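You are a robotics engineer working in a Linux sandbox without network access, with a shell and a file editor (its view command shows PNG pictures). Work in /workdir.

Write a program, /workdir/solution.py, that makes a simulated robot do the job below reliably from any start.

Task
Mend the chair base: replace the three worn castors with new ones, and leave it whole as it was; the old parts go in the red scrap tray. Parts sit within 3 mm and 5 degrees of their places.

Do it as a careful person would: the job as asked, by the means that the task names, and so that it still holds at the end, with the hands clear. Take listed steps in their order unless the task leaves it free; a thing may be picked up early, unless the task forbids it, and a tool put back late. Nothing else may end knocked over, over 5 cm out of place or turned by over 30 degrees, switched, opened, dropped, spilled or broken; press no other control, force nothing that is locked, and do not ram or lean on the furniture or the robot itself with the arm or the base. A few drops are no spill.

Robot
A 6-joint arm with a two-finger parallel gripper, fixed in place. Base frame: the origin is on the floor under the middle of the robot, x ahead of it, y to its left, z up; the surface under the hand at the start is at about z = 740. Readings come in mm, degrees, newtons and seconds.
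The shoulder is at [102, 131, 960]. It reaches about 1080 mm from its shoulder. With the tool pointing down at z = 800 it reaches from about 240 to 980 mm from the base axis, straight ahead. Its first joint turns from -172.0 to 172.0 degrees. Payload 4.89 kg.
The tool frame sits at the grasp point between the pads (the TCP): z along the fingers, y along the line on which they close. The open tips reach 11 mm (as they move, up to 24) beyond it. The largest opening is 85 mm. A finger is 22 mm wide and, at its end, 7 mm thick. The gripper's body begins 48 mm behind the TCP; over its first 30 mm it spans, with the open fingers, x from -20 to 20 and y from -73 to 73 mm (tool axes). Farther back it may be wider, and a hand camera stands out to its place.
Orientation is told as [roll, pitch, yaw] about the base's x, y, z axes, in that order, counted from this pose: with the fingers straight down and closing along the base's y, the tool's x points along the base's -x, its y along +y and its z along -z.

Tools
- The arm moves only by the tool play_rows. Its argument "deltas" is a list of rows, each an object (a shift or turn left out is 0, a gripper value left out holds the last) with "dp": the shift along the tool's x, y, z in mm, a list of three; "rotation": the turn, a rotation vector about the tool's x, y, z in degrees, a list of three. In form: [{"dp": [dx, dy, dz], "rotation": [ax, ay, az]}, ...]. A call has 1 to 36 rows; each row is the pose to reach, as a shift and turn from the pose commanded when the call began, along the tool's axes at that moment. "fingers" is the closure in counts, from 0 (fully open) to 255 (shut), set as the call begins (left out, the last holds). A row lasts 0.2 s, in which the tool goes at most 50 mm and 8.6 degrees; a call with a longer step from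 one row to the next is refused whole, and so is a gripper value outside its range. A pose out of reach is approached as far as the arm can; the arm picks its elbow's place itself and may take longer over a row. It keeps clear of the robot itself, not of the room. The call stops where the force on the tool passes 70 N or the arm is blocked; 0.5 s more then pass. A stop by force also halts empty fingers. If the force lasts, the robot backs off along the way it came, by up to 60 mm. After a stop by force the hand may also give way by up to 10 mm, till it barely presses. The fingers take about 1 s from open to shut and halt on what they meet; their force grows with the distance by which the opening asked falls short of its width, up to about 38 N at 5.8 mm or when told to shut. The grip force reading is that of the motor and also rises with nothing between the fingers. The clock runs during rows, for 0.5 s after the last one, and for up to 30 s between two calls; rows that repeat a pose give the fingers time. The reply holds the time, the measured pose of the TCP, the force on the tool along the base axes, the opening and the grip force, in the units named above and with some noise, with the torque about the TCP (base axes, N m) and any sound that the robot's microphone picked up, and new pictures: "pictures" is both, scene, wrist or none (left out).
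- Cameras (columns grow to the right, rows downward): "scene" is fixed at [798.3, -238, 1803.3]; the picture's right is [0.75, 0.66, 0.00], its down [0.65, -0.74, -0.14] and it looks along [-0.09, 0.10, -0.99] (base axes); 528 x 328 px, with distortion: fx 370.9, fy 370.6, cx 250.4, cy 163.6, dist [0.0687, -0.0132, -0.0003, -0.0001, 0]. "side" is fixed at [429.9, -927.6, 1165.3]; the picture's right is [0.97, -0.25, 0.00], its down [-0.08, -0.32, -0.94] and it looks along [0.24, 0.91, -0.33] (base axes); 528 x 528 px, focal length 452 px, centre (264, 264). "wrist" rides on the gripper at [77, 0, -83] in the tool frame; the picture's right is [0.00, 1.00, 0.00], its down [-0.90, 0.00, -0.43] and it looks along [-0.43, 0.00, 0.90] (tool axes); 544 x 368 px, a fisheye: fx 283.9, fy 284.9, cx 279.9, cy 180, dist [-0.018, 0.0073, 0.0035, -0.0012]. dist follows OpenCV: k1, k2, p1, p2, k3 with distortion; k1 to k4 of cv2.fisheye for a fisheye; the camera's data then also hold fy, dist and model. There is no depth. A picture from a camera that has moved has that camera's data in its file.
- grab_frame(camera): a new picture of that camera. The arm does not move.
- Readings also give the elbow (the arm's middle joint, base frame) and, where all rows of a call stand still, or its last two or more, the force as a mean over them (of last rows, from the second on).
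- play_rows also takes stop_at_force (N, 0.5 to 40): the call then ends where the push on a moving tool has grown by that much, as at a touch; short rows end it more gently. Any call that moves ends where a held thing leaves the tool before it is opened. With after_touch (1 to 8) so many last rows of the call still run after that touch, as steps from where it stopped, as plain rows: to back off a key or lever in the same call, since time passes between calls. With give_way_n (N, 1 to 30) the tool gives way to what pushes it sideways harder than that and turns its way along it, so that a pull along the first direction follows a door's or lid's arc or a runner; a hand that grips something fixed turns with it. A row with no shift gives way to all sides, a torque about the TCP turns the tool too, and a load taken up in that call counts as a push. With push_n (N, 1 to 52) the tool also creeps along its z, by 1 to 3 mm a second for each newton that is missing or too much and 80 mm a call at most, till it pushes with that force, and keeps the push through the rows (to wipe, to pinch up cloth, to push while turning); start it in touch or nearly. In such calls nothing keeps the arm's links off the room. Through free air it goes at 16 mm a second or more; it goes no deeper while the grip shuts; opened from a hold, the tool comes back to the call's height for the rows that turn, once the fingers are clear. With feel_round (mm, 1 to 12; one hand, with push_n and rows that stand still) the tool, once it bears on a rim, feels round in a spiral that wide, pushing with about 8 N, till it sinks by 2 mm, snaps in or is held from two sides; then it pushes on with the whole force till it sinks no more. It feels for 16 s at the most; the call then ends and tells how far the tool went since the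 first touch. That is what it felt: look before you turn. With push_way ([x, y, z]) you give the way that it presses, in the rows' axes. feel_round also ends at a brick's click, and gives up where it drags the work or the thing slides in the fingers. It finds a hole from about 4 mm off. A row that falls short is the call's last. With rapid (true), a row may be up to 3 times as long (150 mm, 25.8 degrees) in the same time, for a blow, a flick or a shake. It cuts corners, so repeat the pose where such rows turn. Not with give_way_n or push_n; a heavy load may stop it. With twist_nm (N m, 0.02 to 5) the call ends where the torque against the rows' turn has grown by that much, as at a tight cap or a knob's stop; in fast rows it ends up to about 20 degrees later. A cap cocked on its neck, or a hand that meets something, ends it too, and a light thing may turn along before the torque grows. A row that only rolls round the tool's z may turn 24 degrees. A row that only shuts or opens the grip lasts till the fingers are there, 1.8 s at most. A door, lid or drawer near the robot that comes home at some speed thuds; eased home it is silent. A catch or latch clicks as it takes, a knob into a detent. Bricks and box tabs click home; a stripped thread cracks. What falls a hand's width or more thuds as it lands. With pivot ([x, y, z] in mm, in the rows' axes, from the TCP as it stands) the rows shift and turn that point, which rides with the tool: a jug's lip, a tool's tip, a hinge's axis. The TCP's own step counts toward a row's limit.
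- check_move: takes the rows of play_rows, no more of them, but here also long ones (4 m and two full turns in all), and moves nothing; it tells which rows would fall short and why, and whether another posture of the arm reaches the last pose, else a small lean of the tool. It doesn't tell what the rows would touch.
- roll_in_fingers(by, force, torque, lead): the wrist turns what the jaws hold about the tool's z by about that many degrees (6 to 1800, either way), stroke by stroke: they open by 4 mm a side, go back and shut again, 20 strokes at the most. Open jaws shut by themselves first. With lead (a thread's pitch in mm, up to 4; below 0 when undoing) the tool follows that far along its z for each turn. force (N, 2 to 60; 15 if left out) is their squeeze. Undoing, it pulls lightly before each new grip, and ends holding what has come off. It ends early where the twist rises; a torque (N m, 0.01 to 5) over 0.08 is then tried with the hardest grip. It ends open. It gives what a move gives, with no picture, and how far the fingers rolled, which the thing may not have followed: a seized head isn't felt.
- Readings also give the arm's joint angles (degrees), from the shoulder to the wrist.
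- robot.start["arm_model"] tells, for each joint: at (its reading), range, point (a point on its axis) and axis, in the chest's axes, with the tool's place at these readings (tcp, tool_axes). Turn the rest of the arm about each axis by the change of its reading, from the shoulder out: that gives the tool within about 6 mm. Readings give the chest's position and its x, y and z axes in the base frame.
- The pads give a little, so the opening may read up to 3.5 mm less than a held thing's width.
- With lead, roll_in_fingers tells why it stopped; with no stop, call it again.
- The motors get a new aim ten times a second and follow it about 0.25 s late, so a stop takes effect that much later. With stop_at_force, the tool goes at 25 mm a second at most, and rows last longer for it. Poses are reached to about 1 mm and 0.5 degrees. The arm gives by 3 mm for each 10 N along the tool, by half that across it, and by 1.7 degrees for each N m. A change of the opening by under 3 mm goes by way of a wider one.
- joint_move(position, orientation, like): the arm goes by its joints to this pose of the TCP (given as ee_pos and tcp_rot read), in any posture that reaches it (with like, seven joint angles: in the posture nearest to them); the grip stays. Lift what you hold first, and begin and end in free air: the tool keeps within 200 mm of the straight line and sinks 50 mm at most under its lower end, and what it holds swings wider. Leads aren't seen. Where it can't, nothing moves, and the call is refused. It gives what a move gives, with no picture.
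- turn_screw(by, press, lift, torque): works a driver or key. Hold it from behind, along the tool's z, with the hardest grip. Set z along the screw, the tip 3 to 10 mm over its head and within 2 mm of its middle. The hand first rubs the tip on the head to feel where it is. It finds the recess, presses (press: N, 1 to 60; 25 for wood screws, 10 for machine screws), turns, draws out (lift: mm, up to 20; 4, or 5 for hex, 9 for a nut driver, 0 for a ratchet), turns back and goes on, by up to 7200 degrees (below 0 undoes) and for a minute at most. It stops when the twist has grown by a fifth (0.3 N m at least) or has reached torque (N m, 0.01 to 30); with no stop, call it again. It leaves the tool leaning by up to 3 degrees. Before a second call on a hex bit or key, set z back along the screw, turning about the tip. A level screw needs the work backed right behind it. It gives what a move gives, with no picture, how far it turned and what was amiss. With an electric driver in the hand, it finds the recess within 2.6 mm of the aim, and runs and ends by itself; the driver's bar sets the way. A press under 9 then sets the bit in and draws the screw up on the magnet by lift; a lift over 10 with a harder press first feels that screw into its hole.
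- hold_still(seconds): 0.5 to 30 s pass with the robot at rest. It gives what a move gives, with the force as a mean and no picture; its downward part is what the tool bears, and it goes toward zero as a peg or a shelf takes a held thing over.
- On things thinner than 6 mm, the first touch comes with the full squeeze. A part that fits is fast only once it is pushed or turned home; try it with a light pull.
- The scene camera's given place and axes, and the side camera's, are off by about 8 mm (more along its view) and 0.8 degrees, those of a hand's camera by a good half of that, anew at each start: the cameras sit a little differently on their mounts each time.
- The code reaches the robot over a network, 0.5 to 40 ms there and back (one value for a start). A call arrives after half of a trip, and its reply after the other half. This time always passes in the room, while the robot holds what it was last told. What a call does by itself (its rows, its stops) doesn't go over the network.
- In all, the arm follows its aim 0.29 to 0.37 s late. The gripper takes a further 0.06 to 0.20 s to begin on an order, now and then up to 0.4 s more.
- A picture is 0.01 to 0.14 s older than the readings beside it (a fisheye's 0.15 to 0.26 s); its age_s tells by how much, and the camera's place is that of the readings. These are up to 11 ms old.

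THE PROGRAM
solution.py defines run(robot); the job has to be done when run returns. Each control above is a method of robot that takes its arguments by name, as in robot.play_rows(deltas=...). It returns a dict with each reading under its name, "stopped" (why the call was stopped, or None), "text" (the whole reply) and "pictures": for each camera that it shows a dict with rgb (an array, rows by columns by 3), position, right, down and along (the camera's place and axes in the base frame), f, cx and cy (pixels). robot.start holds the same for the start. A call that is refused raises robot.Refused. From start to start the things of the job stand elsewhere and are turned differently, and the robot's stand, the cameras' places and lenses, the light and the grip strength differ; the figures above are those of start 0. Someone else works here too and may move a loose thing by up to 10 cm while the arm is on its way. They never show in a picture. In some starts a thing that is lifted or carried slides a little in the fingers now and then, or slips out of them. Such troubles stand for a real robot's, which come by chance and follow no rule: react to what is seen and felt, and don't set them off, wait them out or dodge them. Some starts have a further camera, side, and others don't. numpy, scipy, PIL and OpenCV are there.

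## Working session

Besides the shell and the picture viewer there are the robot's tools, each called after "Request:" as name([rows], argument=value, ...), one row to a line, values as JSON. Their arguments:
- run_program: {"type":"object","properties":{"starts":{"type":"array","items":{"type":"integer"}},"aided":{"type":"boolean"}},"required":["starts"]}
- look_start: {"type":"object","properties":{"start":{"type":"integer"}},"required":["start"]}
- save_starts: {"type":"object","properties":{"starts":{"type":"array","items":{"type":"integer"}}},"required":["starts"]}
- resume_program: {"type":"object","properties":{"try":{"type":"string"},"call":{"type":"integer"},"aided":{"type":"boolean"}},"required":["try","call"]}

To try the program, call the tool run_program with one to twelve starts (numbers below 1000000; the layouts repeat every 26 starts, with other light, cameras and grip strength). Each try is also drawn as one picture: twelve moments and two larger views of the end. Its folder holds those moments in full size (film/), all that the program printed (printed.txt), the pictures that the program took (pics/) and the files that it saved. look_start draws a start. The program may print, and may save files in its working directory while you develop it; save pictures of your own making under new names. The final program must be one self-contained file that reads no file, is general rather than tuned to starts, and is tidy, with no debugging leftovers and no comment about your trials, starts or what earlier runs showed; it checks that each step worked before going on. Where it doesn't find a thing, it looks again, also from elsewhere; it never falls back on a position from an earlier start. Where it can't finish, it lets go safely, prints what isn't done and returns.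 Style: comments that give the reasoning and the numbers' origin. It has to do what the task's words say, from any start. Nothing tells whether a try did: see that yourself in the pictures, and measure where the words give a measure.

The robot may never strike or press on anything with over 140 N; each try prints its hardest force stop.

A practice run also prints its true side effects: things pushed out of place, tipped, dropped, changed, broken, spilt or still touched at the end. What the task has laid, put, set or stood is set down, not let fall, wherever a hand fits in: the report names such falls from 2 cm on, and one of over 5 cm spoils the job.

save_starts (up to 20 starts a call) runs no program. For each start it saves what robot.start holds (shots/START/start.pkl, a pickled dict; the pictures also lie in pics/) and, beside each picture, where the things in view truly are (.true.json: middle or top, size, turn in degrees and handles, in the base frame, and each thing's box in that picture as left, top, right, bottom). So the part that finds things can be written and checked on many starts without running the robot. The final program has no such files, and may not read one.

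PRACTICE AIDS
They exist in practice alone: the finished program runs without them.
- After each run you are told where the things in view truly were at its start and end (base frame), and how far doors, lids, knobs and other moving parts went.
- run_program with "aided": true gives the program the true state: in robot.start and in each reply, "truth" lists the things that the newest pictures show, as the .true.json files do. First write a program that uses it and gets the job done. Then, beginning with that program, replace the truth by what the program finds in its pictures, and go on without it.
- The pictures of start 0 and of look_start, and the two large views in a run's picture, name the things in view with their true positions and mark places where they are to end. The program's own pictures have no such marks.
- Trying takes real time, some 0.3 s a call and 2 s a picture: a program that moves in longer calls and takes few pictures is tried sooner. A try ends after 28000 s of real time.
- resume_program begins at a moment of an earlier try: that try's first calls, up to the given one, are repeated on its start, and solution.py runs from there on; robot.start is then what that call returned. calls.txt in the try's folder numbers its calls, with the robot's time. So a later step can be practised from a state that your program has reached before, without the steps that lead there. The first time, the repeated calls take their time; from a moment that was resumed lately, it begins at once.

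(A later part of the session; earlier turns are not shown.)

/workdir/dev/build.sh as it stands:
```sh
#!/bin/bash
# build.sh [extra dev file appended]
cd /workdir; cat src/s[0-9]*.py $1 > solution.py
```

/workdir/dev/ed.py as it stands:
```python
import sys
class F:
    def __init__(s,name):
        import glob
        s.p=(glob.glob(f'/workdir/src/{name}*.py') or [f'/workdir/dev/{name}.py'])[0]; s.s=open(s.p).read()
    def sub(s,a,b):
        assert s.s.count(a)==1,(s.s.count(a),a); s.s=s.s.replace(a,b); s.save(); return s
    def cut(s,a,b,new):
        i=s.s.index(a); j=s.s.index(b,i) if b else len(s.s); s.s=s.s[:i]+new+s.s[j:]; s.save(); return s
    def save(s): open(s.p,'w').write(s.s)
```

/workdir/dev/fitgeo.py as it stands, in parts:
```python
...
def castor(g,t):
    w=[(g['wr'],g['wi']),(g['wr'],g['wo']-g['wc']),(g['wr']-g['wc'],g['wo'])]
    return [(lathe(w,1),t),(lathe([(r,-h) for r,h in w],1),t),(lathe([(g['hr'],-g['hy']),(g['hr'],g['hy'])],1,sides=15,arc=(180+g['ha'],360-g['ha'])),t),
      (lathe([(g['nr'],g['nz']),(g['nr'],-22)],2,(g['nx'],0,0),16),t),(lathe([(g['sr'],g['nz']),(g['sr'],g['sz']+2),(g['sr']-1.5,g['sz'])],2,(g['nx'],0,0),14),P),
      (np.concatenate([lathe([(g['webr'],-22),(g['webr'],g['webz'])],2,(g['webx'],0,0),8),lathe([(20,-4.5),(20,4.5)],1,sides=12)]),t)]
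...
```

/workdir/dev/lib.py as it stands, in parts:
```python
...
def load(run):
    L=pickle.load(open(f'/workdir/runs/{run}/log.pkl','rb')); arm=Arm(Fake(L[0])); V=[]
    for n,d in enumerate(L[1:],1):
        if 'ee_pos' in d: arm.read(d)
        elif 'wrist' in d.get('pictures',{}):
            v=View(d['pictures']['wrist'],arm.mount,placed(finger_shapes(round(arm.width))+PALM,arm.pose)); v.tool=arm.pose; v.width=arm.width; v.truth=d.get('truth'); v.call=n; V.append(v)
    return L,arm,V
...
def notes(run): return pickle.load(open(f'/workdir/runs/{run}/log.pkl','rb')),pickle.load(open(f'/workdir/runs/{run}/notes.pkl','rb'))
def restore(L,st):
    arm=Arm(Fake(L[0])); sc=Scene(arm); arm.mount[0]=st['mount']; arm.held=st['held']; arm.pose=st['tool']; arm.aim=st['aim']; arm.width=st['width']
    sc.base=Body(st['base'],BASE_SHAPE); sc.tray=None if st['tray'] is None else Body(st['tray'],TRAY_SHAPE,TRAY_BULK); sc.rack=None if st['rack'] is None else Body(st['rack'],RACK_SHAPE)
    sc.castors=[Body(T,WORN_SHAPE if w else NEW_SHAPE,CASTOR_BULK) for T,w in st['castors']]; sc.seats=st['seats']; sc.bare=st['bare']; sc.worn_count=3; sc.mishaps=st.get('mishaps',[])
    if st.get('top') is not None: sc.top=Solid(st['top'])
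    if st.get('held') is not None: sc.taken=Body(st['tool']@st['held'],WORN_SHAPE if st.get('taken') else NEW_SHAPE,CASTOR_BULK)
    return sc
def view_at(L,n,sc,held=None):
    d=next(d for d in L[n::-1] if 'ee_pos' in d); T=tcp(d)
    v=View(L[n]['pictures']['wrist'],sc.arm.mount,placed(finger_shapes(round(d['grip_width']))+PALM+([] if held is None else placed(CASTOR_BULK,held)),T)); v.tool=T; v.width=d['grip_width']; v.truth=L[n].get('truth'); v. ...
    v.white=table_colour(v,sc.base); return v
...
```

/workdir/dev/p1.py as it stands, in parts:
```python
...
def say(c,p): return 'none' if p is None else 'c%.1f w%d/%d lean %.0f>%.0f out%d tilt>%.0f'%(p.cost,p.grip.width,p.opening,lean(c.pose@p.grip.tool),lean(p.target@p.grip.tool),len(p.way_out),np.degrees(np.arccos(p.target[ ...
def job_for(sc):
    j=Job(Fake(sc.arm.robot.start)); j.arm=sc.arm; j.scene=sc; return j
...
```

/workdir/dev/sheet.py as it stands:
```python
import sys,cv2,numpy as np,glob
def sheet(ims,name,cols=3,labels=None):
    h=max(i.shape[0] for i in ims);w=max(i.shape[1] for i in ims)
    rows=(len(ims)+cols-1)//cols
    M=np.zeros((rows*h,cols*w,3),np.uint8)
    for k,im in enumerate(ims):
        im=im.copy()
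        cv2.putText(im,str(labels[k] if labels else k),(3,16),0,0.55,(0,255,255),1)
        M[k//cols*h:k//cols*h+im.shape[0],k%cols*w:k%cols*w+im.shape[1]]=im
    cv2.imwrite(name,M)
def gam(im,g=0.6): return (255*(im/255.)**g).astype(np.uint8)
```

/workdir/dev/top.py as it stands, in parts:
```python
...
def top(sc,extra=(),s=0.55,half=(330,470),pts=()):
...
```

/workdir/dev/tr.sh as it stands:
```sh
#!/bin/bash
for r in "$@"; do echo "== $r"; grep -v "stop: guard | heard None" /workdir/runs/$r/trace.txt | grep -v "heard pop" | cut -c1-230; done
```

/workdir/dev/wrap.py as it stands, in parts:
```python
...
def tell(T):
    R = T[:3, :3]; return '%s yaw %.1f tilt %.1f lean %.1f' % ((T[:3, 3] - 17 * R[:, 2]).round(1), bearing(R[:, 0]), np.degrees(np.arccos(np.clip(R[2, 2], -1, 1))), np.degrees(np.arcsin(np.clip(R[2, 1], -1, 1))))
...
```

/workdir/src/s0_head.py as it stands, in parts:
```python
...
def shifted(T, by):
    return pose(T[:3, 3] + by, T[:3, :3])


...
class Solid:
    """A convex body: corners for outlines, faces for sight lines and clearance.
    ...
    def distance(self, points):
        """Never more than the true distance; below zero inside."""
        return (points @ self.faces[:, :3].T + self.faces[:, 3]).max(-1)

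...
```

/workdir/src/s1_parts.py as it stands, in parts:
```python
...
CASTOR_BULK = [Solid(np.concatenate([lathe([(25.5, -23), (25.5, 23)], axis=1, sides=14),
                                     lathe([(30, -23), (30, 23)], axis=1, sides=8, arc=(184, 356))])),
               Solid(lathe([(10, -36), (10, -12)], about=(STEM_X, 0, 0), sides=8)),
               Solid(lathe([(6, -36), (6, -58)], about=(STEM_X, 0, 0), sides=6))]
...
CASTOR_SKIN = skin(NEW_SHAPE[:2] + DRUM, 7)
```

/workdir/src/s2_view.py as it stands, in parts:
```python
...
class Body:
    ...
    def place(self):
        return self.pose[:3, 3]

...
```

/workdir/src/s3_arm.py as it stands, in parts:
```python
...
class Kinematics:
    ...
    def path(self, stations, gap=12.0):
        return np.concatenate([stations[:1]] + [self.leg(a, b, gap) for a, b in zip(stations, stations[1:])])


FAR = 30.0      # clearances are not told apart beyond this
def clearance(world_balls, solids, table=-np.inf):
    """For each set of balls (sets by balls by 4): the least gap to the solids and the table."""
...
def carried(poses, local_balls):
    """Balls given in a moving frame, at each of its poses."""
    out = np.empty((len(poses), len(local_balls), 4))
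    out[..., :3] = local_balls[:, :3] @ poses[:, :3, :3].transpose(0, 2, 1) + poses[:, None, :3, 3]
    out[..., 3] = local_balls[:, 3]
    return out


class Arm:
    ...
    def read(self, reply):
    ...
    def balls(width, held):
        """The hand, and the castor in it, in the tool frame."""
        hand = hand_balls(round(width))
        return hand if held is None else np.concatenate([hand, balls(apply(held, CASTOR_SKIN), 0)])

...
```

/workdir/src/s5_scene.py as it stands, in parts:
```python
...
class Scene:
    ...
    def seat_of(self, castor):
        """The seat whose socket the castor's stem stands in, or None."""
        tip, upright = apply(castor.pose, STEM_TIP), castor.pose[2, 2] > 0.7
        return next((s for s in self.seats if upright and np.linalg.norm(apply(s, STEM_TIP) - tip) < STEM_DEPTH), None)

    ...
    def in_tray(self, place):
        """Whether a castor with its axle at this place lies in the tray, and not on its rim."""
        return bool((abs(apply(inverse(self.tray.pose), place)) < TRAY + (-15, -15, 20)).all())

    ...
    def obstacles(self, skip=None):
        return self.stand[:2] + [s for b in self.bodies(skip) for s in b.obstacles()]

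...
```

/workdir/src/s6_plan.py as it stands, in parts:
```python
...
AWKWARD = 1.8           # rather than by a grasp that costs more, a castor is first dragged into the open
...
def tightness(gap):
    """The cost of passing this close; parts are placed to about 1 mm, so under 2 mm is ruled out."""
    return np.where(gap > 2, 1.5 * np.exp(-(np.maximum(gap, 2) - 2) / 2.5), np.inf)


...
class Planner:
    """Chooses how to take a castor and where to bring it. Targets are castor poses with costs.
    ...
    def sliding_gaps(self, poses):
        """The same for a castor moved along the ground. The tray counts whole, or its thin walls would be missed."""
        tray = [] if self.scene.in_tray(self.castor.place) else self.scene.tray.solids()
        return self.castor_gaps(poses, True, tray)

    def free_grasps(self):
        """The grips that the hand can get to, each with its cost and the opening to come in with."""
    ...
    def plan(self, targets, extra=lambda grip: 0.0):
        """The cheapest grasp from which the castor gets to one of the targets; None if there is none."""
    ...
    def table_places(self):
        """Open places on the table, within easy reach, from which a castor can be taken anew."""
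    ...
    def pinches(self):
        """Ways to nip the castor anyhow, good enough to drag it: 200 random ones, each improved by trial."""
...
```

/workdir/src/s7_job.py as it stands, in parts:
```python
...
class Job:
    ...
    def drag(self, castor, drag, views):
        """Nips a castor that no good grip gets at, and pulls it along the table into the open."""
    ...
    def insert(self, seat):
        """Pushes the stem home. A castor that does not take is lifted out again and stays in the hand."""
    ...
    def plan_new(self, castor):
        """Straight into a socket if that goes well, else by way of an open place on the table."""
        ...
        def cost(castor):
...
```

```bash
cd /workdir; export OMP_NUM_THREADS=1 OPENBLAS_NUM_THREADS=1; cat > /tmp/e.py <<'E'
import sys; sys.path.insert(0,'/workdir/dev')
from ed import F
f=F('s6')
f.sub("""        For a castor that is stuck any gain is worth it, else it has to outweigh the pinch's own cost.
""","""        For a castor that is stuck any gain is worth it, and it may nudge loose things aside by 12 mm.
        Else the gain has to outweigh the pinch's own cost.
""")
f.sub("""        # It stays 50 mm from the table's rim""","""        firm = scene.base.obstacles() + (scene.tray.obstacles()[1:] if scene.in_tray(castor.place) else [])
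        # It stays 50 mm from the table's rim""")
f.sub("""            gaps = np.full(len(tools), FAR)
            for far in range(8, 129, 8):""","""            gaps, nudge = np.full(len(tools), FAR), 0
            for far in range(8, 129, 8):""")
f.cut("""                if ((gaps <= 2).all() or self.sliding_gaps""","""                options.append""","""                # It may begin in touch with something, but has to come away from it.
                allowed = min(touching + 0.05 * far, 0)
                nudge = max(nudge, allowed - self.sliding_gaps(after[None])[0])
                if ((gaps <= 2).all() or nudge > 12 * stuck or scene.top.distance(after[:3, 3]) > rim
                        or clearance(carried(after[None], balls(CASTOR_SKIN, 0)), firm)[0] < allowed):
                    break
                total = costs + tightness(gaps) + far / 100 + nudge / 5
""")
E
python3 /tmp/e.py; cat > dev/t3.py <<'E'
from top import *
def case(run,call=None):
    L,N=notes(run)
    sts=[s for s in N if s['name']=='plan_new' and s['held'] is None and (call is None or s['call']==call)]; st=sts[-1 if call is None else 0]; sc=restore(L,st)
    return sc,job_for(sc),min(sc.castors,key=lambda c:np.linalg.norm(c.place-st['args'][0][:3,3]))
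def chain(sc,j,c,tag):
    for k in range(4):
        t=time.time(); p=j.plan_new(c); d=None
        if p is None or p.risk>AWKWARD: d=Planner(sc,c).drag(p is None)
        print(tag,k,c.place.round(),'grasps',len(Planner(sc,c).free_grasps()),say(c,p),d and ('drag',d.pull.round(),d.opening),'%.0fs'%(time.time()-t),flush=True)
        if not d: return p
        c.pose=shifted(c.pose,d.pull)
if __name__=='__main__':
    ims=[]
    for a in sys.argv[1:]:
        run,call=(a.split(':')+[None])[:2]; call=call and int(call)
        sc,j,c=case(run,call); ims.append(top(sc,s=.6))
        if chain(sc,j,c,a) is None and sc.in_tray(c.place):
            sc,j,c=case(run,call)
            for n in range(3):
                w=min([w for w in sc.castors if w.worn],key=lambda w:np.linalg.norm(w.place-c.place))
                P=Planner(sc,w); print('   worn out:',say(w,P.plan(P.table_places()))); sc.castors.remove(w)
                if chain(sc,j,c,'   without %d'%(n+1)): break
    cv2.imwrite('/workdir/pics/t3_%s.png'%sys.argv[1][-2:],np.hstack(ims))
E
(python3 dev/t3.py 018_start66 018_start67 018_start69 > /tmp/a.txt 2>&1 & python3 dev/t3.py 018_start68 018_start72 020_start110:102 020_start110:207 > /tmp/b.txt 2>&1; wait); cat /tmp/a.txt /tmp/b.txt; python3 -c "
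import cv2,numpy as np
a,b=cv2.imread('pics/t3_66.png'),cv2.imread('pics/t3_68.png'); cv2.imwrite('pics/a.png',np.hstack([a,b[:,:b.shape[1]//2]])[:330])"
```

```text
018_start66 0 [419.  50. 767.] grasps 0 none None 27s
   worn out: none
   without 1 0 [419.  50. 767.] grasps 23 c6.9 w54/74 lean 18>15 out1 tilt>90 None 5s
018_start67 0 [564. 190. 768.] grasps 13 none None 40s
   worn out: c1.2 w46/55 lean 18>8 out1 tilt>42
   without 1 0 [564. 190. 768.] grasps 13 c5.4 w54/63 lean 13>15 out3 tilt>90 ('drag', array([ 6., 23.,  0.]), np.float64(64.0)) 27s
   without 1 1 [570. 213. 768.] grasps 194 c2.7 w60/69 lean 35>50 out1 tilt>0 None 33s
018_start69 0 [699. -34. 764.] grasps 0 none None 12s
018_start68 0 [634.  94. 782.] grasps 0 none None 32s
   worn out: none
   without 1 0 [634.  94. 782.] grasps 4 c4.3 w54/74 lean 24>30 out3 tilt>71 None 24s
018_start72 0 [214. 404. 783.] grasps 0 none ('drag', array([ 4., 15.,  0.]), np.float64(84.0)) 26s
018_start72 1 [218. 419. 783.] grasps 8 c3.5 w54/74 lean 32>60 out1 tilt>42 None 4s
020_start110:102 0 [487. -72. 763.] grasps 10 none ('drag', array([ 7., -4.,  0.]), np.float64(64.0)) 24s
020_start110:102 1 [494. -76. 763.] grasps 9 none ('drag', array([23., -6.,  0.]), np.float64(64.0)) 26s
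020_start110:102 2 [517. -82. 763.] grasps 11 c4.5 w54/74 lean 15>15 out3 tilt>90 None 7s
020_start110:207 0 [481. -74. 763.] grasps 8 none ('drag', array([15., -4.,  0.]), np.float64(64.0)) 24s
020_start110:207 1 [497. -78. 763.] grasps 8 c4.7 w54/74 lean 15>15 out3 tilt>90 None 5s
```

View /workdir/pics/a.png

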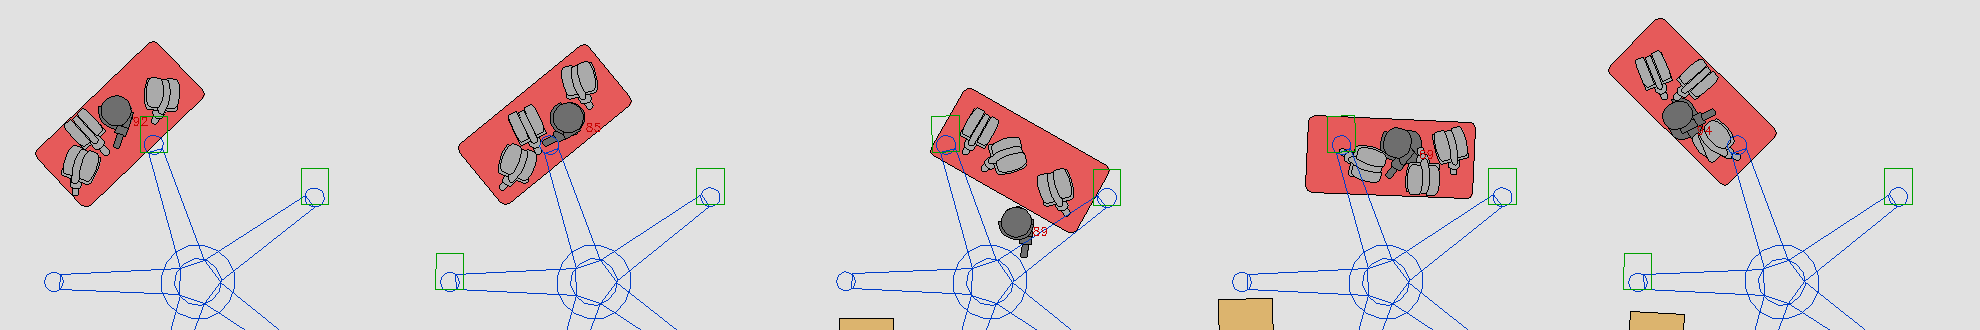

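```bash
cd /workdir; export OMP_NUM_THREADS=1 OPENBLAS_NUM_THREADS=1; cat > dev/t4.py <<'E'
from t3 import *
def shrunk(s,g): return Solid(s.corners,s.tone,s.faces+(0,0,0,g))
for a in sys.argv[1:]:
    sc,j,c=case(a); P=Planner(sc,c); t,o,cs=P.pinches(); print(a,tell(c.pose),'pinches',len(t),np.sort(cs)[:5],o[np.argsort(cs)[:5]])
    for w in sorted([w for w in sc.castors if w.worn],key=lambda w:np.linalg.norm(w.place-c.place)):
        P=Planner(sc,w); p=P.plan(P.table_places()); print('   worn',np.linalg.norm(w.place-c.place).round(),tell(w.pose),say(w,p), len(P.free_grasps()),end=' ')
        k=sc.castors.index(w); sc.castors.remove(w); print('-> grasps',len(Planner(sc,c).free_grasps())); sc.castors.insert(k,w)
    for g in (3,6):
        for w in sc.castors:
            if w is not c and sc.seat_of(w) is None: w.bulk=[shrunk(s,g) for s in CASTOR_BULK]
        print('  give',g,len(Planner(sc,c).free_grasps()),say(c,j.plan_new(c)))
E
(python3 dev/t4.py 018_start66 018_start67 > /tmp/a.txt 2>&1 & python3 dev/t4.py 018_start68 018_start69 > /tmp/b.txt 2>&1; wait); cat /tmp/a.txt /tmp/b.txt; dev/tr.sh 018_start67 | grep -E "stock|TROUBLE|drag|stop" | cut -c1-150
```

```text
018_start66 [414.   34.  767.7] yaw -18 tilt 92.1 lean -87 pinches 2 [0.46 0.62] [60. 76.]
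   worn 62.0 [374.   11.6 769.5] yaw -49 tilt 59.0 lean 1 none 0 -> grasps 23
   worn 85.0 [491.7  70.2 768.8] yaw -80 tilt 41.0 lean -19 c1.3 w46/66 lean 20>12 out1 tilt>42 8 -> grasps 0
   worn 106.0 [359.7 -48.6 768.1] yaw -122 tilt 42.7 lean 16 none 0 -> grasps 0
  give 3 0 none
  give 6 0 none
018_start67 [549.6 181.5 766.2] yaw -61 tilt 85.2 lean -85 pinches 82 [0.07 0.07 0.08 0.08 0.09] [64. 64. 60. 60. 64.]
   worn 68.0 [585.2 244.9 767.8] yaw -89 tilt 42.4 lean 15 c1.2 w46/55 lean 18>8 out1 tilt>42 28 -> grasps 13
   worn 73.0 [497.  169.5 767.8] yaw -63 tilt 42.6 lean -3 c2.9 w46/55 lean 43>42 out2 tilt>42 2 -> grasps 53
   worn 113.0 [472.4 107.  768.2] yaw -97 tilt 43.4 lean -18 none 0 -> grasps 13
  give 3 19 none
  give 6 40 c8.8 w54/63 lean 45>45 out2 tilt>90
018_start68 [624.2  81.5 775.9] yaw -53 tilt 69.4 lean -49 pinches 19 [0.03 0.06 0.15 0.16 0.18] [76. 76. 76. 76. 76.]
   worn 66.0 [568.2  65.3 766.4] yaw 176 tilt 42.8 lean -16 none 0 -> grasps 4
   worn 69.0 [665.8  44.3 773.8] yaw 76 tilt 42.6 lean 14 c1.0 w46/66 lean 14>2 out3 tilt>42 32 -> grasps 0
   worn 80.0 [713.7  83.9 767.7] yaw -69 tilt 36.7 lean -10 none 0 -> grasps 0
  give 3 0 none
  give 6 0 none
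018_start69 [697.7 -50.5 763.9] yaw -5 tilt 89.2 lean -89 pinches 0 [] []
   worn 89.0 [768.2  17.  767.2] yaw -85 tilt 42.2 lean 14 c0.7 w46/66 lean 17>12 out2 tilt>42 30 -> grasps 0
   worn 114.0 [678.2  71.7 766.9] yaw -173 tilt 38.4 lean 16 c1.7 w46/55 lean 30>32 out1 tilt>42 30 -> grasps 0
   worn 170.0 [633.1 115.2 768.2] yaw -118 tilt 39.6 lean -2 none 0 -> grasps 0
  give 3 0 none
  give 6 0 none
[19 288s] stock: base [605.5 -84.3 740. ] mount [-3.   2.6 -2.6] tray [516.  227.7 740. ] top [ 297.9 -497.4] [939.5 530.3] rack [ 473.6 -328.4  740. 
[130 987s] stock: base [605.5 -84.3 740. ] mount [-3.   2.6 -2.6] tray [515.8 227.2 740. ] top [ 297.9 -497.4] [939.5 530.3] rack [ 473.7 -328.8  740.
[144 1159s] dragged [-6.9 -4.   0. ] open 64.0 lean 18 expect [529.3 197.4 774.2] yaw -50.4 tilt 52.2 lean -51.7
[159 1270s] dragged [23.2 -6.2  0. ] open 64.0 lean 10 expect [555.5 192.3 774.5] yaw -53.7 tilt 58.9 lean -58.3
[178 1554s] dragged [ 12.  -20.8   0. ] open 64.0 lean 11 expect [568.4 166.7 770.4] yaw -42.4 tilt 59.8 lean -59.5
[196 1639s] take TROUBLE a castor did not come free
[228 1762s] stock: base [605.5 -84.3 740. ] mount [-3.   2.6 -2.6] tray [522.5 178.5 740. ] top [ 297.9 -497.4] [939.5 530.3] rack [ 473.5 -328.7  740
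[248 1849s]    stop: guard | heard snap at [531.0, -295.1, 879.0] F [-3.2, -2.0, 0.1] w 45.7
[294 2063s]    stop: guard | heard snap at [365.2, -71.7, 885.4] F [0.1, 1.5, 1.6] w 46.2
[311 2153s] dragged [-4.   6.9  0. ] open 60.0 lean 15 expect [560.1 178.2 769.7] yaw -53.7 tilt 75.8 lean -74.5
[326 2259s] dragged [-5.7  5.7  0. ] open 60.0 lean 18 expect [553.7 184.3 768.3] yaw -60.8 tilt 89.5 lean -89.1
[342 2398s] stock: base [605.5 -84.3 740. ] mount [-3.   2.6 -2.6] tray [522.8 177.9 740. ] top [ 297.9 -497.4] [939.5 530.3] rack [ 473.5 -329.1  740
[357 2519s] stock: base [605.5 -84.3 740. ] mount [-3.   2.6 -2.6] tray [523.6 178.5 740. ] top [ 297.9 -497.4] [939.5 530.3] rack [ 473.6 -328.9  740
[371 2615s] dragged [-6.9 -4.   0. ] open 64.0 lean 1 expect [549.  181.2 766.2] yaw -61.7 tilt 84.7 lean -84.6
[387 2712s] stock: base [605.5 -84.3 740. ] mount [-3.   2.6 -2.6] tray [523.5 178.3 740. ] top [ 297.9 -497.4] [939.5 530.3] rack [ 474. -329.  740.]
[402 2814s] stock: base [605.5 -84.3 740. ] mount [-3.   2.6 -2.6] tray [523.5 178.2 740. ] top [ 297.9 -497.4] [939.5 530.3] rack [ 473.9 -328.9  740
```

```bash
cd /workdir; export OMP_NUM_THREADS=1 OPENBLAS_NUM_THREADS=1; cat > dev/sl.py <<'E'
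from lib import *
import glob
for r in sorted(glob.glob('/workdir/runs/0[12]*')):
    try: tr=open(r+'/trace.txt').read()
    except: continue
    if 'held thing left' not in tr: continue
    L=pickle.load(open(r+'/log.pkl','rb'))
    for n,d in enumerate(L):
        if 'held thing left' in str(d.get('stopped')):
            k=next(k for k in range(n,0,-1) if L[k]['asked'][1].get('fingers')==255)
            T=[t for t in (L[k].get('truth') or []) if 'castor' in t['name'] and 'rack' not in t['name']]
            nm=min(T,key=lambda t:np.linalg.norm(np.array(t['centre'])-L[k]['ee_pos']))['name'] if T else '?'
            print(r[-12:],nm[:4],'from',np.round(L[k]['ee_pos']),'at',np.round(d['ee_pos']),'dist %.0f'%np.linalg.norm(np.subtract(d['ee_pos'],L[k]['ee_pos'])),'w',L[k]['grip_width'],d.get('heard'))
E
python3 dev/sl.py
```

```text
s/012_start1 cast from [ 598. -283.  827.] at [ 615. -426.  842.] dist 145 w 10.7 None
s/015_start1 cast from [ 598. -283.  827.] at [ 602. -364.  890.] dist 103 w 10.8 None
/015_start12 cast from [ 525. -333.  806.] at [678.  -4. 994.] dist 409 w 46.1 None
s/015_start4 worn from [ 415. -217.  879.] at [535. -81. 923.] dist 187 w 46.3 thud
s/015_start4 cast from [ 552. -553.  775.] at [ 559. -528.  899.] dist 127 w 46.2 thud, thud, thud
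/016_start16 cast from [ 611. -444.  775.] at [ 525. -328.  980.] dist 250 w 46.0 thud, thud
/016_start20 cast from [722.  88. 793.] at [722.  90. 840.] dist 47 w 54.3 None
/016_start22 worn from [531.  61. 886.] at [588.  66. 925.] dist 69 w 46.1 None
/016_start24 cast from [620. 258. 777.] at [621. 258. 847.] dist 70 w 45.9 None
/016_start24 cast from [555. 211. 769.] at [555. 211. 819.] dist 50 w 59.0 None
/016_start24 cast from [555. 214. 768.] at [554. 214. 819.] dist 51 w 58.9 None
/017_start56 cast from [ 552. -554.  774.] at [ 551. -554.  862.] dist 88 w 46.2 None
/018_start69 cast from [453.  18. 777.] at [471. -35. 897.] dist 133 w 46.0 None
/018_start73 cast from [  56. -610.  807.] at [ 350. -436.  962.] dist 375 w 46.1 thud
020_start109 cast from [ 711. -354.  772.] at [ 711. -288.  861.] dist 111 w 45.9 None
020_start109 cast from [ 703. -448.  773.] at [ 678. -358.  859.] dist 127 w 45.9 thud, thud
020_start109 cast from [ 737. -323.  772.] at [ 715. -319.  924.] dist 153 w 58.5 thud
020_start109 cast from [ 690. -340.  773.] at [ 684. -338.  920.] dist 147 w 58.5 None
020_start115 cast from [ 800. -420.  777.] at [ 626. -402.  917.] dist 225 w 45.6 None
```

```bash
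cd /workdir; export OMP_NUM_THREADS=1 OPENBLAS_NUM_THREADS=1; cat > dev/sl.py <<'E'
from lib import *
import glob
def cs(L,a,b):
    out=[]
    for d in L[a:b]:
        for t in d.get('truth') or []:
            if 'castor' in t['name'] and 'rack' not in t['name'] and 'centre' in t: out.append(t)
    return out
for r in sorted(glob.glob('/workdir/runs/0[12]*')):
    try: tr=open(r+'/trace.txt').read()
    except: continue
    if 'held thing left' not in tr: continue
    L=pickle.load(open(r+'/log.pkl','rb'))
    for n,d in enumerate(L):
        if 'held thing left' in str(d.get('stopped')):
            k=next(k for k in range(n,0,-1) if L[k]['asked'][1].get('fingers')==255)
            before=cs(L,0,k+1); before=[t for t in before if np.linalg.norm(np.subtract(t['centre'],L[k]['ee_pos']))>45]
            new={tuple(t['centre']):t['tilt'] for t in cs(L,n+2,n+12) if min(np.linalg.norm(np.subtract(t['centre'],b['centre'])) for b in before)>6}
            t0=min(cs(L,k,k+1),key=lambda t:np.linalg.norm(np.subtract(t['centre'],L[k]['ee_pos'])))
            print(r[-12:],'tilt',t0['tilt'],'h %.0f'%(d['ee_pos'][2]-775),[('%.0f'%np.linalg.norm(np.subtract(c,d['ee_pos'])[:2]),c[2],t) for c,t in new.items()][:2])
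E
python3 dev/sl.py
```

```text
s/012_start1 tilt 146 h 67 [('152', 763.0, 90)]
s/015_start1 tilt 146 h 114 [('88', 778.0, 142)]
/015_start12 tilt 8 h 219 [('152', 773.0, 117)]
s/015_start4 tilt 0 h 148 [('99', 769.0, 88)]
s/015_start4 tilt 42 h 124 [('924', 24.0, 71)]
/016_start16 tilt 42 h 205 [('323', 763.0, 90)]
/016_start20 tilt 89 h 64 [('28', 763.0, 90)]
/016_start22 tilt 0 h 150 [('60', 773.0, 88)]
/016_start24 tilt 71 h 72 [('43', 762.0, 43)]
/016_start24 tilt 90 h 44 [('30', 763.0, 90)]
/016_start24 tilt 90 h 44 [('14', 763.0, 90)]
/017_start56 tilt 42 h 87 [('24', 762.0, 43)]
/018_start69 tilt 71 h 122 [('74', 764.0, 71)]
/018_start73 tilt 18 h 187 [('141', 778.0, 142)]
020_start109 tilt 146 h 86 [('125', 763.0, 90)]
020_start109 tilt 146 h 84 [('1082', 23.0, 90)]
020_start109 tilt 90 h 149 [('147', 763.0, 90)]
020_start109 tilt 90 h 145 [('45', 763.0, 90)]
020_start115 tilt 42 h 142 [('197', 763.0, 90)]
```

```bash
cd /workdir; cat dev/d1.py dev/d3.py; dev/tr.sh 020_start105 020_start114 | grep -B3 -A8 TROUBLE | grep -v -E "seated|worn \[" | cut -c1-170
```

```text
# population of dropped castors near the hub
from top import *
def cases(n,rmax=210,seed=0):
    rng=np.random.default_rng(seed); out=[]
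    S={}
    while len(out)<n:
        i=int(rng.integers(26))
        if i not in S: S[i]=truth_scene(i)
        sc=S[i]; axes,h,_=LYING[rng.integers(6)]
        T=pose(sc.base.place+np.sqrt(rng.uniform(60**2,rmax**2))*heading(rng.uniform(0,360))+h*Z,turn(rng.uniform(0,360)*Z)@axes)
        so=sc.base.obstacles()+sc.tray.solids()+sc.rack.solids()
        if clearance(carried(T[None],balls(CASTOR_SKIN,0)),so)[0]>0: out.append((i,T,int(rng.integers(3))))
    return out
_S={}
def setup(case):
    i,T,k=case
    if i not in _S: _S[i]=truth_scene(i); _S[i].all=list(_S[i].castors)
    sc=_S[i]; worn=[c for c in sc.all if c.worn]; c=Body(T.copy(),NEW_SHAPE,CASTOR_BULK); sc.mishaps=[]
    sc.castors=[Body(b.pose,NEW_SHAPE,CASTOR_BULK) for b in sc.all if sc.seat_of(b) is not None and b is not worn[k]]+[c]
    return sc,c
def desc(sc,c):
    l=apply(inverse(sc.base.pose),c.place); return 'r%3.0f off-leg %3.0f far %3.0f tilt %3.0f'%(np.hypot(*l[:2]),(bearing(l)+36)%72-36,abs((bearing(c.place-sc.base.place)-bearing(sc.base.place)+180)%360-180),np.degrees(np.arccos(c.pose[2,2])))
def graspable(P):
    for cost,g,o in sorted(P.free_grasps(),key=lambda x:x[0])[:12]:
        if P.way_out(P.castor.pose@g.tool,g): return cost,g
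if __name__=='__main__':
    if len(sys.argv)==1: pickle.dump(cases(240),open('drops.pkl','wb')); sys.exit()
    C=pickle.load(open('drops.pkl','rb')); out={}
    for k,case in enumerate(C):
        if k%2!=int(sys.argv[1]): continue
        sc,c=setup(case); t0=time.time(); r=graspable(Planner(sc,c)); out[k]=(r and (r[0],r[1].width),desc(sc,c),time.time()-t0)
    pickle.dump(out,open(f'd{sys.argv[1]}.pkl','wb'))
from d1 import *
if __name__=='__main__':
    C=pickle.load(open('drops.pkl','rb')); R={**pickle.load(open('d0.pkl','rb')),**pickle.load(open('d1.pkl','rb'))}
    ks=list(map(int,sys.argv[2:])) or sorted([k for k in R if not R[k][0]],key=lambda k:R[k][1])
    for n,k in enumerate(ks):
        if n%2!=int(sys.argv[1]): continue
        line='%3d %s'%(k,R[k][1])
        sc,c=setup(C[k]); t0=time.time(); res='LOOP'
        for step in range(3):
            s=Planner(sc,c).drag(True)
            if s is None: res='STUCK'; break
            P=Planner(sc,c); _,o,co,ga=P.nips(s.tool[None]); line+=' | o%d c%.1f gap %.1f lean %.0f pull %.0f'%(s.opening,co[0],ga[0],lean(s.tool),np.linalg.norm(s.pull))
            c.pose=shifted(c.pose,s.pull); g=graspable(Planner(sc,c))
            if g: res='ok%.1f'%g[0]; break
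        print(line,res,'%2.0fs'%(time.time()-t0),flush=True)
[126 1206s] dragged [ -0. -40.   0.] open 20.0 lean 11 expect [ 600.5 -330.3  779.9] yaw 105.6 tilt 146.4 lean -0.1
[126 1210s] plan [ 598.  -321.2  765.8] c3.9 r1.9 g1.6 w11/31 lean 41>34 out1 tilt>71
[126 1225s] plan [ 398.8 -579.7  764.6] c6.5 r0.7 g0.6 w60/80 lean 2>0 out1 tilt>90
[130 1258s] measure TROUBLE a castor is not where it was expected
[140 1308s] stock: base [ 555.2 -184.9  741.2] mount [2.5 4.9 0.6] tray [589.5 106.2 741.2] top [ 251.1 -598.6] [892.8 429.2] rack [ 322.6 -385.   741.2] bare 354
[140 1308s]     new [ 387.3 -567.5  764.3] yaw -137.1 tilt 90.0 lean -88.2
[140 1308s]     new [ 616.6 -387.   763.8] yaw -74.8 tilt 41.8 lean 0.6
[140 1311s] plan [ 398.8 -580.   764.3] c6.6 r0.7 g0.6 w60/80 lean 2>0 out1 tilt>90
--
[157 1354s] dragged [-16.   27.7   0. ] open 20.0 lean 4 expect [603.2 -46.9 779.2] yaw -45.0 tilt 146.8 lean 0.3
[157 1359s] plan [609.7 -53.6 765. ] c4.0 r1.9 g1.6 w11/31 lean 42>34 out1 tilt>71
[157 1371s] plan [ 614.5 -289.4  762.8] c5.4 r1.0 g1.0 w58/78 lean 0>0 out1 tilt>90
[161 1396s] measure TROUBLE a castor is not where it was expected
[171 1438s] stock: base [ 754.8 -134.6  740.3] mount [-3.1 -0.7 -4.1] tray [655.9 157.1 740.3] top [ 450.2 -544.7] [1088.8  480. ] rack [ 530.  -361.9  740.3] bare 385
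[171 1438s]     new [ 601.  -300.   763.4] yaw -50.4 tilt 90.2 lean -89.8
[171 1438s]     new [562.7  -5.1 763. ] yaw 136.1 tilt 41.6 lean -1.1
[171 1445s] plan [ 614.1 -289.2  763.3] c5.4 r1.1 g1.0 w58/78 lean 0>0 out1 tilt>90
```

```bash
cd /workdir; dev/build.sh dev/wrap.py
```

```text
(no output)
```

Request:
run_program(starts=[116,117,118,119,120,121,122,123,124,125,126,136], aided=true)

```text
start 116: the program ran to its end; ended at 598 s after 201 calls; force stops 0; side effects: none; picture: runs/021_start116/film.png
truly, at the start (base frame, mm): castor middle [433.0, -288.0, 763.0], turned 171.0 degrees; castor middle [735.0, -289.0, 762.0], turned 3.0 degrees; castor middle [899.0, -208.0, 862.0], turned -90.0 degrees; castor middle [899.0, 74.0, 862.0], turned -90.0 degrees; castor middle [524.0, -332.0, 781.0], turned -161.0 degrees; worn castor middle [465.0, -67.0, 862.0], turned -90.0 degrees; worn castor middle [631.0, -295.0, 862.0], turned -90.0 degrees; worn castor middle [631.0, 161.0, 862.0], turned -90.0 degrees; scrap tray top [553.0, 163.0, 744.0], turned -77.0 degrees; red scrap tray middle [553.0, 163.0, 765.0], turned -77.0 degrees; castor rack middle [548.0, -218.0, 754.0], turned 8.0 degrees
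truly, at the end (base frame, mm): castor middle [631.0, 161.0, 862.0], turned -90.0 degrees; castor middle [465.0, -67.0, 862.0], turned -90.0 degrees; castor middle [899.0, -208.0, 862.0], turned -90.0 degrees; castor middle [899.0, 74.0, 862.0], turned -90.0 degrees; castor middle [631.0, -295.0, 862.0], turned -90.0 degrees; worn castor middle [539.0, 247.0, 766.0], turned -167.0 degrees; worn castor middle [542.0, 159.0, 766.0], turned -99.0 degrees; worn castor middle [569.0, 79.0, 766.0], turned -167.0 degrees; scrap tray top [553.0, 163.0, 744.0], turned -77.0 degrees; castor rack middle [548.0, -218.0, 754.0], turned 8.0 degrees
Done: the base has five sound castors, and the three worn ones lie in the scrap tray.

start 117: the program ran to its end; ended at 744 s after 251 calls; force stops 0; side effects: none; picture: runs/021_start117/film.png
truly, at the start (base frame, mm): castor middle [826.0, -184.0, 762.0], turned 135.0 degrees; castor middle [587.0, -229.0, 778.0], turned -5.0 degrees; castor middle [899.0, -308.0, 862.0], turned -90.0 degrees; castor middle [899.0, -26.0, 862.0], turned -90.0 degrees; castor middle [455.0, -457.0, 784.0], turned -129.0 degrees; worn castor middle [465.0, -167.0, 862.0], turned -90.0 degrees; worn castor middle [631.0, -395.0, 862.0], turned -90.0 degrees; worn castor middle [631.0, 61.0, 862.0], turned -90.0 degrees; scrap tray top [622.0, 131.0, 744.0], turned 90.0 degrees; red scrap tray middle [622.0, 131.0, 765.0], turned 90.0 degrees
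truly, at the end (base frame, mm): castor middle [631.0, 61.0, 862.0], turned -89.0 degrees; castor middle [465.0, -167.0, 862.0], turned -91.0 degrees; castor middle [899.0, -308.0, 862.0], turned -90.0 degrees; castor middle [899.0, -26.0, 862.0], turned -90.0 degrees; castor middle [631.0, -395.0, 862.0], turned -89.0 degrees; worn castor middle [635.0, 149.0, 766.0], turned -180.0 degrees; worn castor middle [606.0, 224.0, 766.0], turned 135.0 degrees; worn castor middle [609.0, 86.0, 766.0], turned -23.0 degrees; scrap tray top [622.0, 131.0, 744.0], turned 90.0 degrees; castor rack middle [493.0, -428.0, 754.0], turned -1.0 degrees
Done: the base has five sound castors, and the three worn ones lie in the scrap tray.

start 118: the program ran to its end; ended at 684 s after 223 calls; force stops 0; side effects: none; picture: runs/021_start118/film.png
truly, at the start (base frame, mm): castor middle [571.0, -446.0, 762.0], turned 71.0 degrees; castor middle [498.0, -516.0, 764.0], turned -73.0 degrees; castor middle [749.0, -358.0, 862.0], turned -90.0 degrees; castor middle [749.0, -76.0, 862.0], turned -90.0 degrees; castor middle [415.0, -302.0, 773.0], turned -33.0 degrees; worn castor middle [315.0, -217.0, 862.0], turned -90.0 degrees; worn castor middle [481.0, -445.0, 862.0], turned -90.0 degrees; worn castor middle [481.0, 11.0, 862.0], turned -90.0 degrees; scrap tray top [424.0, 28.0, 744.0], turned -136.0 degrees; castor rack middle [350.0, -460.0, 754.0], turned 0.0 degrees; red scrap tray middle [424.0, 28.0, 765.0], turned -136.0 degrees
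truly, at the end (base frame, mm): castor middle [481.0, -445.0, 862.0], turned -91.0 degrees; castor middle [481.0, 11.0, 862.0], turned -91.0 degrees; castor middle [749.0, -358.0, 862.0], turned -90.0 degrees; castor middle [749.0, -76.0, 862.0], turned -90.0 degrees; castor middle [315.0, -217.0, 862.0], turned -90.0 degrees; worn castor middle [480.0, 68.0, 766.0], turned -91.0 degrees; worn castor middle [367.0, -27.0, 766.0], turned -137.0 degrees; worn castor middle [421.0, 30.0, 766.0], turned -46.0 degrees; scrap tray top [424.0, 28.0, 744.0], turned -136.0 degrees; castor rack middle [350.0, -460.0, 754.0], turned 0.0 degrees
Done: the base has five sound castors, and the three worn ones lie in the scrap tray.

start 119: the program ran to its end; ended at 615 s after 212 calls; force stops 0; side effects: none; picture: runs/021_start119/film.png
truly, at the start (base frame, mm): castor middle [758.0, -405.0, 778.0], turned -105.0 degrees; castor middle [487.0, -206.0, 781.0], turned 122.0 degrees; castor middle [799.0, -208.0, 862.0], turned -90.0 degrees; castor middle [799.0, 74.0, 862.0], turned -90.0 degrees; castor middle [352.0, -337.0, 762.0], turned 69.0 degrees; worn castor middle [365.0, -67.0, 862.0], turned -90.0 degrees; worn castor middle [531.0, -295.0, 862.0], turned -90.0 degrees; worn castor middle [531.0, 161.0, 862.0], turned -90.0 degrees; scrap tray top [516.0, 227.0, 744.0], turned 22.0 degrees; castor rack middle [473.0, -329.0, 754.0], turned -9.0 degrees
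truly, at the end (base frame, mm): castor middle [365.0, -67.0, 862.0], turned -90.0 degrees; castor middle [531.0, 161.0, 862.0], turned -90.0 degrees; castor middle [799.0, -208.0, 862.0], turned -90.0 degrees; castor middle [799.0, 74.0, 862.0], turned -90.0 degrees; castor middle [531.0, -295.0, 862.0], turned -90.0 degrees; worn castor middle [583.0, 247.0, 766.0], turned -113.0 degrees; worn castor middle [446.0, 195.0, 766.0], turned -136.0 degrees; worn castor middle [515.0, 232.0, 766.0], turned -68.0 degrees; scrap tray top [516.0, 227.0, 744.0], turned 22.0 degrees; castor rack middle [473.0, -329.0, 754.0], turned -9.0 degrees
Done: the base has five sound castors, and the three worn ones lie in the scrap tray.

start 120: the program ran to its end; ended at 796 s after 262 calls; force stops 0; side effects: none; picture: runs/021_start120/film.png
truly, at the start (base frame, mm): castor middle [600.0, -442.0, 762.0], turned 164.0 degrees; castor middle [631.0, -245.0, 773.0], turned 82.0 degrees; castor middle [799.0, -258.0, 862.0], turned -90.0 degrees; castor middle [799.0, 24.0, 862.0], turned -90.0 degrees; castor middle [409.0, -335.0, 781.0], turned 2.0 degrees; worn castor middle [365.0, -117.0, 862.0], turned -90.0 degrees; worn castor middle [531.0, -345.0, 862.0], turned -90.0 degrees; worn castor middle [531.0, 111.0, 862.0], turned -90.0 degrees; scrap tray top [613.0, 73.0, 744.0], turned -3.0 degrees; red scrap tray middle [613.0, 73.0, 765.0], turned -3.0 degrees
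truly, at the end (base frame, mm): castor middle [531.0, -345.0, 862.0], turned -90.0 degrees; castor middle [531.0, 111.0, 862.0], turned -90.0 degrees; castor middle [799.0, -258.0, 862.0], turned -90.0 degrees; castor middle [799.0, 24.0, 862.0], turned -90.0 degrees; castor middle [365.0, -117.0, 862.0], turned -90.0 degrees; worn castor middle [655.0, 50.0, 766.0], turned 87.0 degrees; worn castor middle [577.0, 83.0, 766.0], turned 178.0 degrees; worn castor middle [703.0, 82.0, 766.0], turned -70.0 degrees; scrap tray top [613.0, 73.0, 744.0], turned -3.0 degrees; castor rack middle [373.0, -291.0, 754.0], turned 1.0 degrees
Looking again: a castor slipped out of the fingers.
Done: the base has five sound castors, and the three worn ones lie in the scrap tray.

start 121: the program ran to its end; ended at 618 s after 202 calls; force stops 0; side effects: none; picture: runs/021_start121/film.png
truly, at the start (base frame, mm): castor middle [766.0, -336.0, 764.0], turned 93.0 degrees; castor middle [649.0, -335.0, 762.0], turned 177.0 degrees; castor middle [849.0, -258.0, 862.0], turned -90.0 degrees; castor middle [849.0, 24.0, 862.0], turned -90.0 degrees; castor middle [588.0, -402.0, 773.0], turned 114.0 degrees; worn castor middle [415.0, -117.0, 862.0], turned -90.0 degrees; worn castor middle [581.0, -345.0, 862.0], turned -90.0 degrees; worn castor middle [581.0, 111.0, 862.0], turned -90.0 degrees; scrap tray top [704.0, 67.0, 744.0], turned 150.0 degrees; castor rack middle [450.0, -360.0, 754.0], turned 0.0 degrees
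truly, at the end (base frame, mm): castor middle [415.0, -117.0, 862.0], turned -91.0 degrees; castor middle [581.0, -345.0, 862.0], turned -90.0 degrees; castor middle [849.0, -258.0, 862.0], turned -90.0 degrees; castor middle [849.0, 24.0, 862.0], turned -90.0 degrees; castor middle [581.0, 111.0, 862.0], turned -90.0 degrees; worn castor middle [774.0, 19.0, 766.0], turned -75.0 degrees; worn castor middle [697.0, 68.0, 766.0], turned -52.0 degrees; worn castor middle [632.0, 113.0, 766.0], turned -120.0 degrees; castor rack middle [450.0, -360.0, 754.0], turned 0.0 degrees
Done: the base has five sound castors, and the three worn ones lie in the scrap tray.

start 122: the program ran to its end; ended at 832 s after 281 calls; force stops 0; side effects: none; picture: runs/021_start122/film.png
truly, at the start (base frame, mm): castor middle [743.0, -276.0, 778.0], turned -9.0 degrees; castor middle [896.0, -39.0, 762.0], turned 139.0 degrees; castor middle [849.0, -158.0, 862.0], turned -90.0 degrees; castor middle [849.0, 124.0, 862.0], turned -90.0 degrees; castor middle [531.0, -123.0, 780.0], turned -18.0 degrees; worn castor middle [415.0, -17.0, 862.0], turned -90.0 degrees; worn castor middle [581.0, -245.0, 862.0], turned -90.0 degrees; worn castor middle [581.0, 211.0, 862.0], turned -90.0 degrees; scrap tray top [612.0, 285.0, 744.0], turned -66.0 degrees; red scrap tray middle [612.0, 285.0, 765.0], turned -66.0 degrees; castor rack middle [482.0, -169.0, 754.0], turned 4.0 degrees
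truly, at the end (base frame, mm): castor middle [415.0, -17.0, 862.0], turned -91.0 degrees; castor middle [581.0, 211.0, 862.0], turned -90.0 degrees; castor middle [849.0, -158.0, 862.0], turned -90.0 degrees; castor middle [849.0, 124.0, 862.0], turned -90.0 degrees; castor middle [581.0, -245.0, 862.0], turned -91.0 degrees; worn castor middle [582.0, 365.0, 766.0], turned -156.0 degrees; worn castor middle [608.0, 276.0, 766.0], turned -110.0 degrees; worn castor middle [651.0, 211.0, 766.0], turned -156.0 degrees; castor rack middle [482.0, -169.0, 754.0], turned 4.0 degrees
Looking again: a castor slipped out of the fingers.
Done: the base has five sound castors, and the three worn ones lie in the scrap tray.

start 123: the program ran to its end; ended at 710 s after 241 calls; force stops 0; side effects: none; picture: runs/021_start123/film.png
truly, at the start (base frame, mm): castor middle [717.0, -133.0, 762.0], turned -29.0 degrees; castor middle [686.0, -350.0, 778.0], turned 8.0 degrees; castor middle [749.0, -208.0, 862.0], turned -90.0 degrees; castor middle [749.0, 74.0, 862.0], turned -90.0 degrees; castor middle [311.0, -166.0, 781.0], turned 90.0 degrees; worn castor middle [315.0, -67.0, 862.0], turned -90.0 degrees; worn castor middle [481.0, -295.0, 862.0], turned -90.0 degrees; worn castor middle [481.0, 161.0, 862.0], turned -90.0 degrees; scrap tray top [601.0, 201.0, 744.0], turned 104.0 degrees; castor rack middle [333.0, -288.0, 754.0], turned 4.0 degrees
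truly, at the end (base frame, mm): castor middle [315.0, -67.0, 862.0], turned -90.0 degrees; castor middle [481.0, -295.0, 862.0], turned -90.0 degrees; castor middle [749.0, -208.0, 862.0], turned -90.0 degrees; castor middle [749.0, 74.0, 862.0], turned -90.0 degrees; castor middle [481.0, 161.0, 862.0], turned -90.0 degrees; worn castor middle [608.0, 126.0, 766.0], turned 126.0 degrees; worn castor middle [569.0, 274.0, 766.0], turned 126.0 degrees; worn castor middle [607.0, 202.0, 766.0], turned -166.0 degrees; scrap tray top [601.0, 201.0, 744.0], turned 104.0 degrees; castor rack middle [333.0, -288.0, 754.0], turned 4.0 degrees
Done: the base has five sound castors, and the three worn ones lie in the scrap tray.

start 124: the program ran to its end; ended at 680 s after 226 calls; force stops 0; side effects: none; picture: runs/021_start124/film.png
truly, at the start (base frame, mm): castor middle [396.0, 291.0, 762.0], turned 153.0 degrees; castor middle [603.0, 63.0, 763.0], turned 22.0 degrees; castor middle [748.0, 383.0, 862.0], turned -45.0 degrees; castor middle [548.0, 582.0, 862.0], turned -45.0 degrees; castor middle [614.0, -67.0, 764.0], turned -120.0 degrees; worn castor middle [341.0, 175.0, 862.0], turned -45.0 degrees; worn castor middle [619.0, 131.0, 862.0], turned -45.0 degrees; worn castor middle [297.0, 454.0, 862.0], turned -45.0 degrees; scrap tray top [206.0, 441.0, 744.0], turned 0.0 degrees; castor rack middle [497.0, 54.0, 754.0], turned 42.0 degrees
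truly, at the end (base frame, mm): castor middle [297.0, 454.0, 862.0], turned -45.0 degrees; castor middle [619.0, 131.0, 862.0], turned -45.0 degrees; castor middle [748.0, 383.0, 862.0], turned -45.0 degrees; castor middle [548.0, 582.0, 862.0], turned -45.0 degrees; castor middle [341.0, 175.0, 862.0], turned -45.0 degrees; worn castor middle [121.0, 446.0, 766.0], turned -90.0 degrees; worn castor middle [186.0, 428.0, 766.0], turned -158.0 degrees; worn castor middle [276.0, 434.0, 766.0], turned 0.0 degrees; scrap tray top [206.0, 441.0, 744.0], turned 0.0 degrees; castor rack middle [497.0, 54.0, 754.0], turned 42.0 degrees
Looking again: a castor is no longer where it was.
Done: the base has five sound castors, and the three worn ones lie in the scrap tray.

start 125: the program ran to its end; ended at 612 s after 205 calls; force stops 0; side effects: none; picture: runs/021_start125/film.png
truly, at the start (base frame, mm): castor middle [274.0, -677.0, 762.0], turned 11.0 degrees; castor middle [302.0, -798.0, 762.0], turned -135.0 degrees; castor middle [418.0, -783.0, 862.0], turned -135.0 degrees; castor middle [617.0, -584.0, 862.0], turned -135.0 degrees; castor middle [60.0, -613.0, 784.0], turned -67.0 degrees; worn castor middle [211.0, -376.0, 862.0], turned -135.0 degrees; worn castor middle [166.0, -655.0, 862.0], turned -135.0 degrees; worn castor middle [489.0, -332.0, 862.0], turned -135.0 degrees; castor rack middle [55.0, -575.0, 754.0], turned -45.0 degrees
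truly, at the end (base frame, mm): castor middle [211.0, -376.0, 862.0], turned -136.0 degrees; castor middle [489.0, -332.0, 862.0], turned -135.0 degrees; castor middle [418.0, -783.0, 862.0], turned -135.0 degrees; castor middle [617.0, -584.0, 862.0], turned -135.0 degrees; castor middle [166.0, -655.0, 862.0], turned -134.0 degrees; worn castor middle [530.0, -353.0, 766.0], turned 167.0 degrees; worn castor middle [457.0, -236.0, 766.0], turned -103.0 degrees; worn castor middle [504.0, -288.0, 766.0], turned -148.0 degrees; castor rack middle [55.0, -575.0, 754.0], turned -45.0 degrees
Done: the base has five sound castors, and the three worn ones lie in the scrap tray.

start 126: the program ran to its end; ended at 691 s after 223 calls; force stops 0; side effects: none; picture: runs/021_start126/film.png
truly, at the start (base frame, mm): castor middle [693.0, -322.0, 773.0], turned 77.0 degrees; castor middle [617.0, -458.0, 762.0], turned -73.0 degrees; castor middle [799.0, -308.0, 862.0], turned -90.0 degrees; castor middle [799.0, -26.0, 862.0], turned -90.0 degrees; castor middle [487.0, -309.0, 762.0], turned 163.0 degrees; worn castor middle [365.0, -167.0, 862.0], turned -90.0 degrees; worn castor middle [531.0, -395.0, 862.0], turned -90.0 degrees; worn castor middle [531.0, 61.0, 862.0], turned -90.0 degrees; scrap tray top [586.0, 35.0, 744.0], turned -173.0 degrees; red scrap tray middle [586.0, 35.0, 765.0], turned -173.0 degrees
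truly, at the end (base frame, mm): castor middle [365.0, -167.0, 862.0], turned -91.0 degrees; castor middle [531.0, -395.0, 862.0], turned -89.0 degrees; castor middle [799.0, -308.0, 862.0], turned -90.0 degrees; castor middle [799.0, -26.0, 862.0], turned -90.0 degrees; castor middle [531.0, 61.0, 862.0], turned -90.0 degrees; worn castor middle [668.0, 45.0, 766.0], turned -173.0 degrees; worn castor middle [504.0, 14.0, 766.0], turned 29.0 degrees; worn castor middle [575.0, 46.0, 766.0], turned 164.0 degrees; castor rack middle [400.0, -410.0, 754.0], turned 0.0 degrees
Looking again: there is no free way.
Done: the base has five sound castors, and the three worn ones lie in the scrap tray.

start 136: the program ran to its end; ended at 837 s after 258 calls; force stops 0; side effects: none; picture: runs/021_start136/film.png
truly, at the start (base frame, mm): castor middle [765.0, -390.0, 778.0], turned -119.0 degrees; castor middle [426.0, -197.0, 784.0], turned 179.0 degrees; castor middle [849.0, -158.0, 862.0], turned -90.0 degrees; castor middle [849.0, 124.0, 862.0], turned -90.0 degrees; castor middle [471.0, -78.0, 763.0], turned 109.0 degrees; worn castor middle [415.0, -17.0, 862.0], turned -90.0 degrees; worn castor middle [581.0, -245.0, 862.0], turned -90.0 degrees; worn castor middle [581.0, 211.0, 862.0], turned -90.0 degrees; scrap tray top [568.0, 264.0, 744.0], turned 44.0 degrees; red scrap tray middle [568.0, 264.0, 765.0], turned 44.0 degrees
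truly, at the end (base frame, mm): castor middle [415.0, -17.0, 862.0], turned -91.0 degrees; castor middle [581.0, 211.0, 862.0], turned -90.0 degrees; castor middle [849.0, -158.0, 862.0], turned -90.0 degrees; castor middle [849.0, 124.0, 862.0], turned -90.0 degrees; castor middle [581.0, -245.0, 862.0], turned -90.0 degrees; worn castor middle [518.0, 212.0, 766.0], turned -24.0 degrees; worn castor middle [624.0, 306.0, 766.0], turned -91.0 degrees; worn castor middle [565.0, 268.0, 766.0], turned -46.0 degrees; scrap tray top [568.0, 264.0, 744.0], turned 44.0 degrees; castor rack middle [450.0, -235.0, 754.0], turned -7.0 degrees
Looking again: a castor slipped out of the fingers.
Done: the base has five sound castors, and the three worn ones lie in the scrap tray.
```

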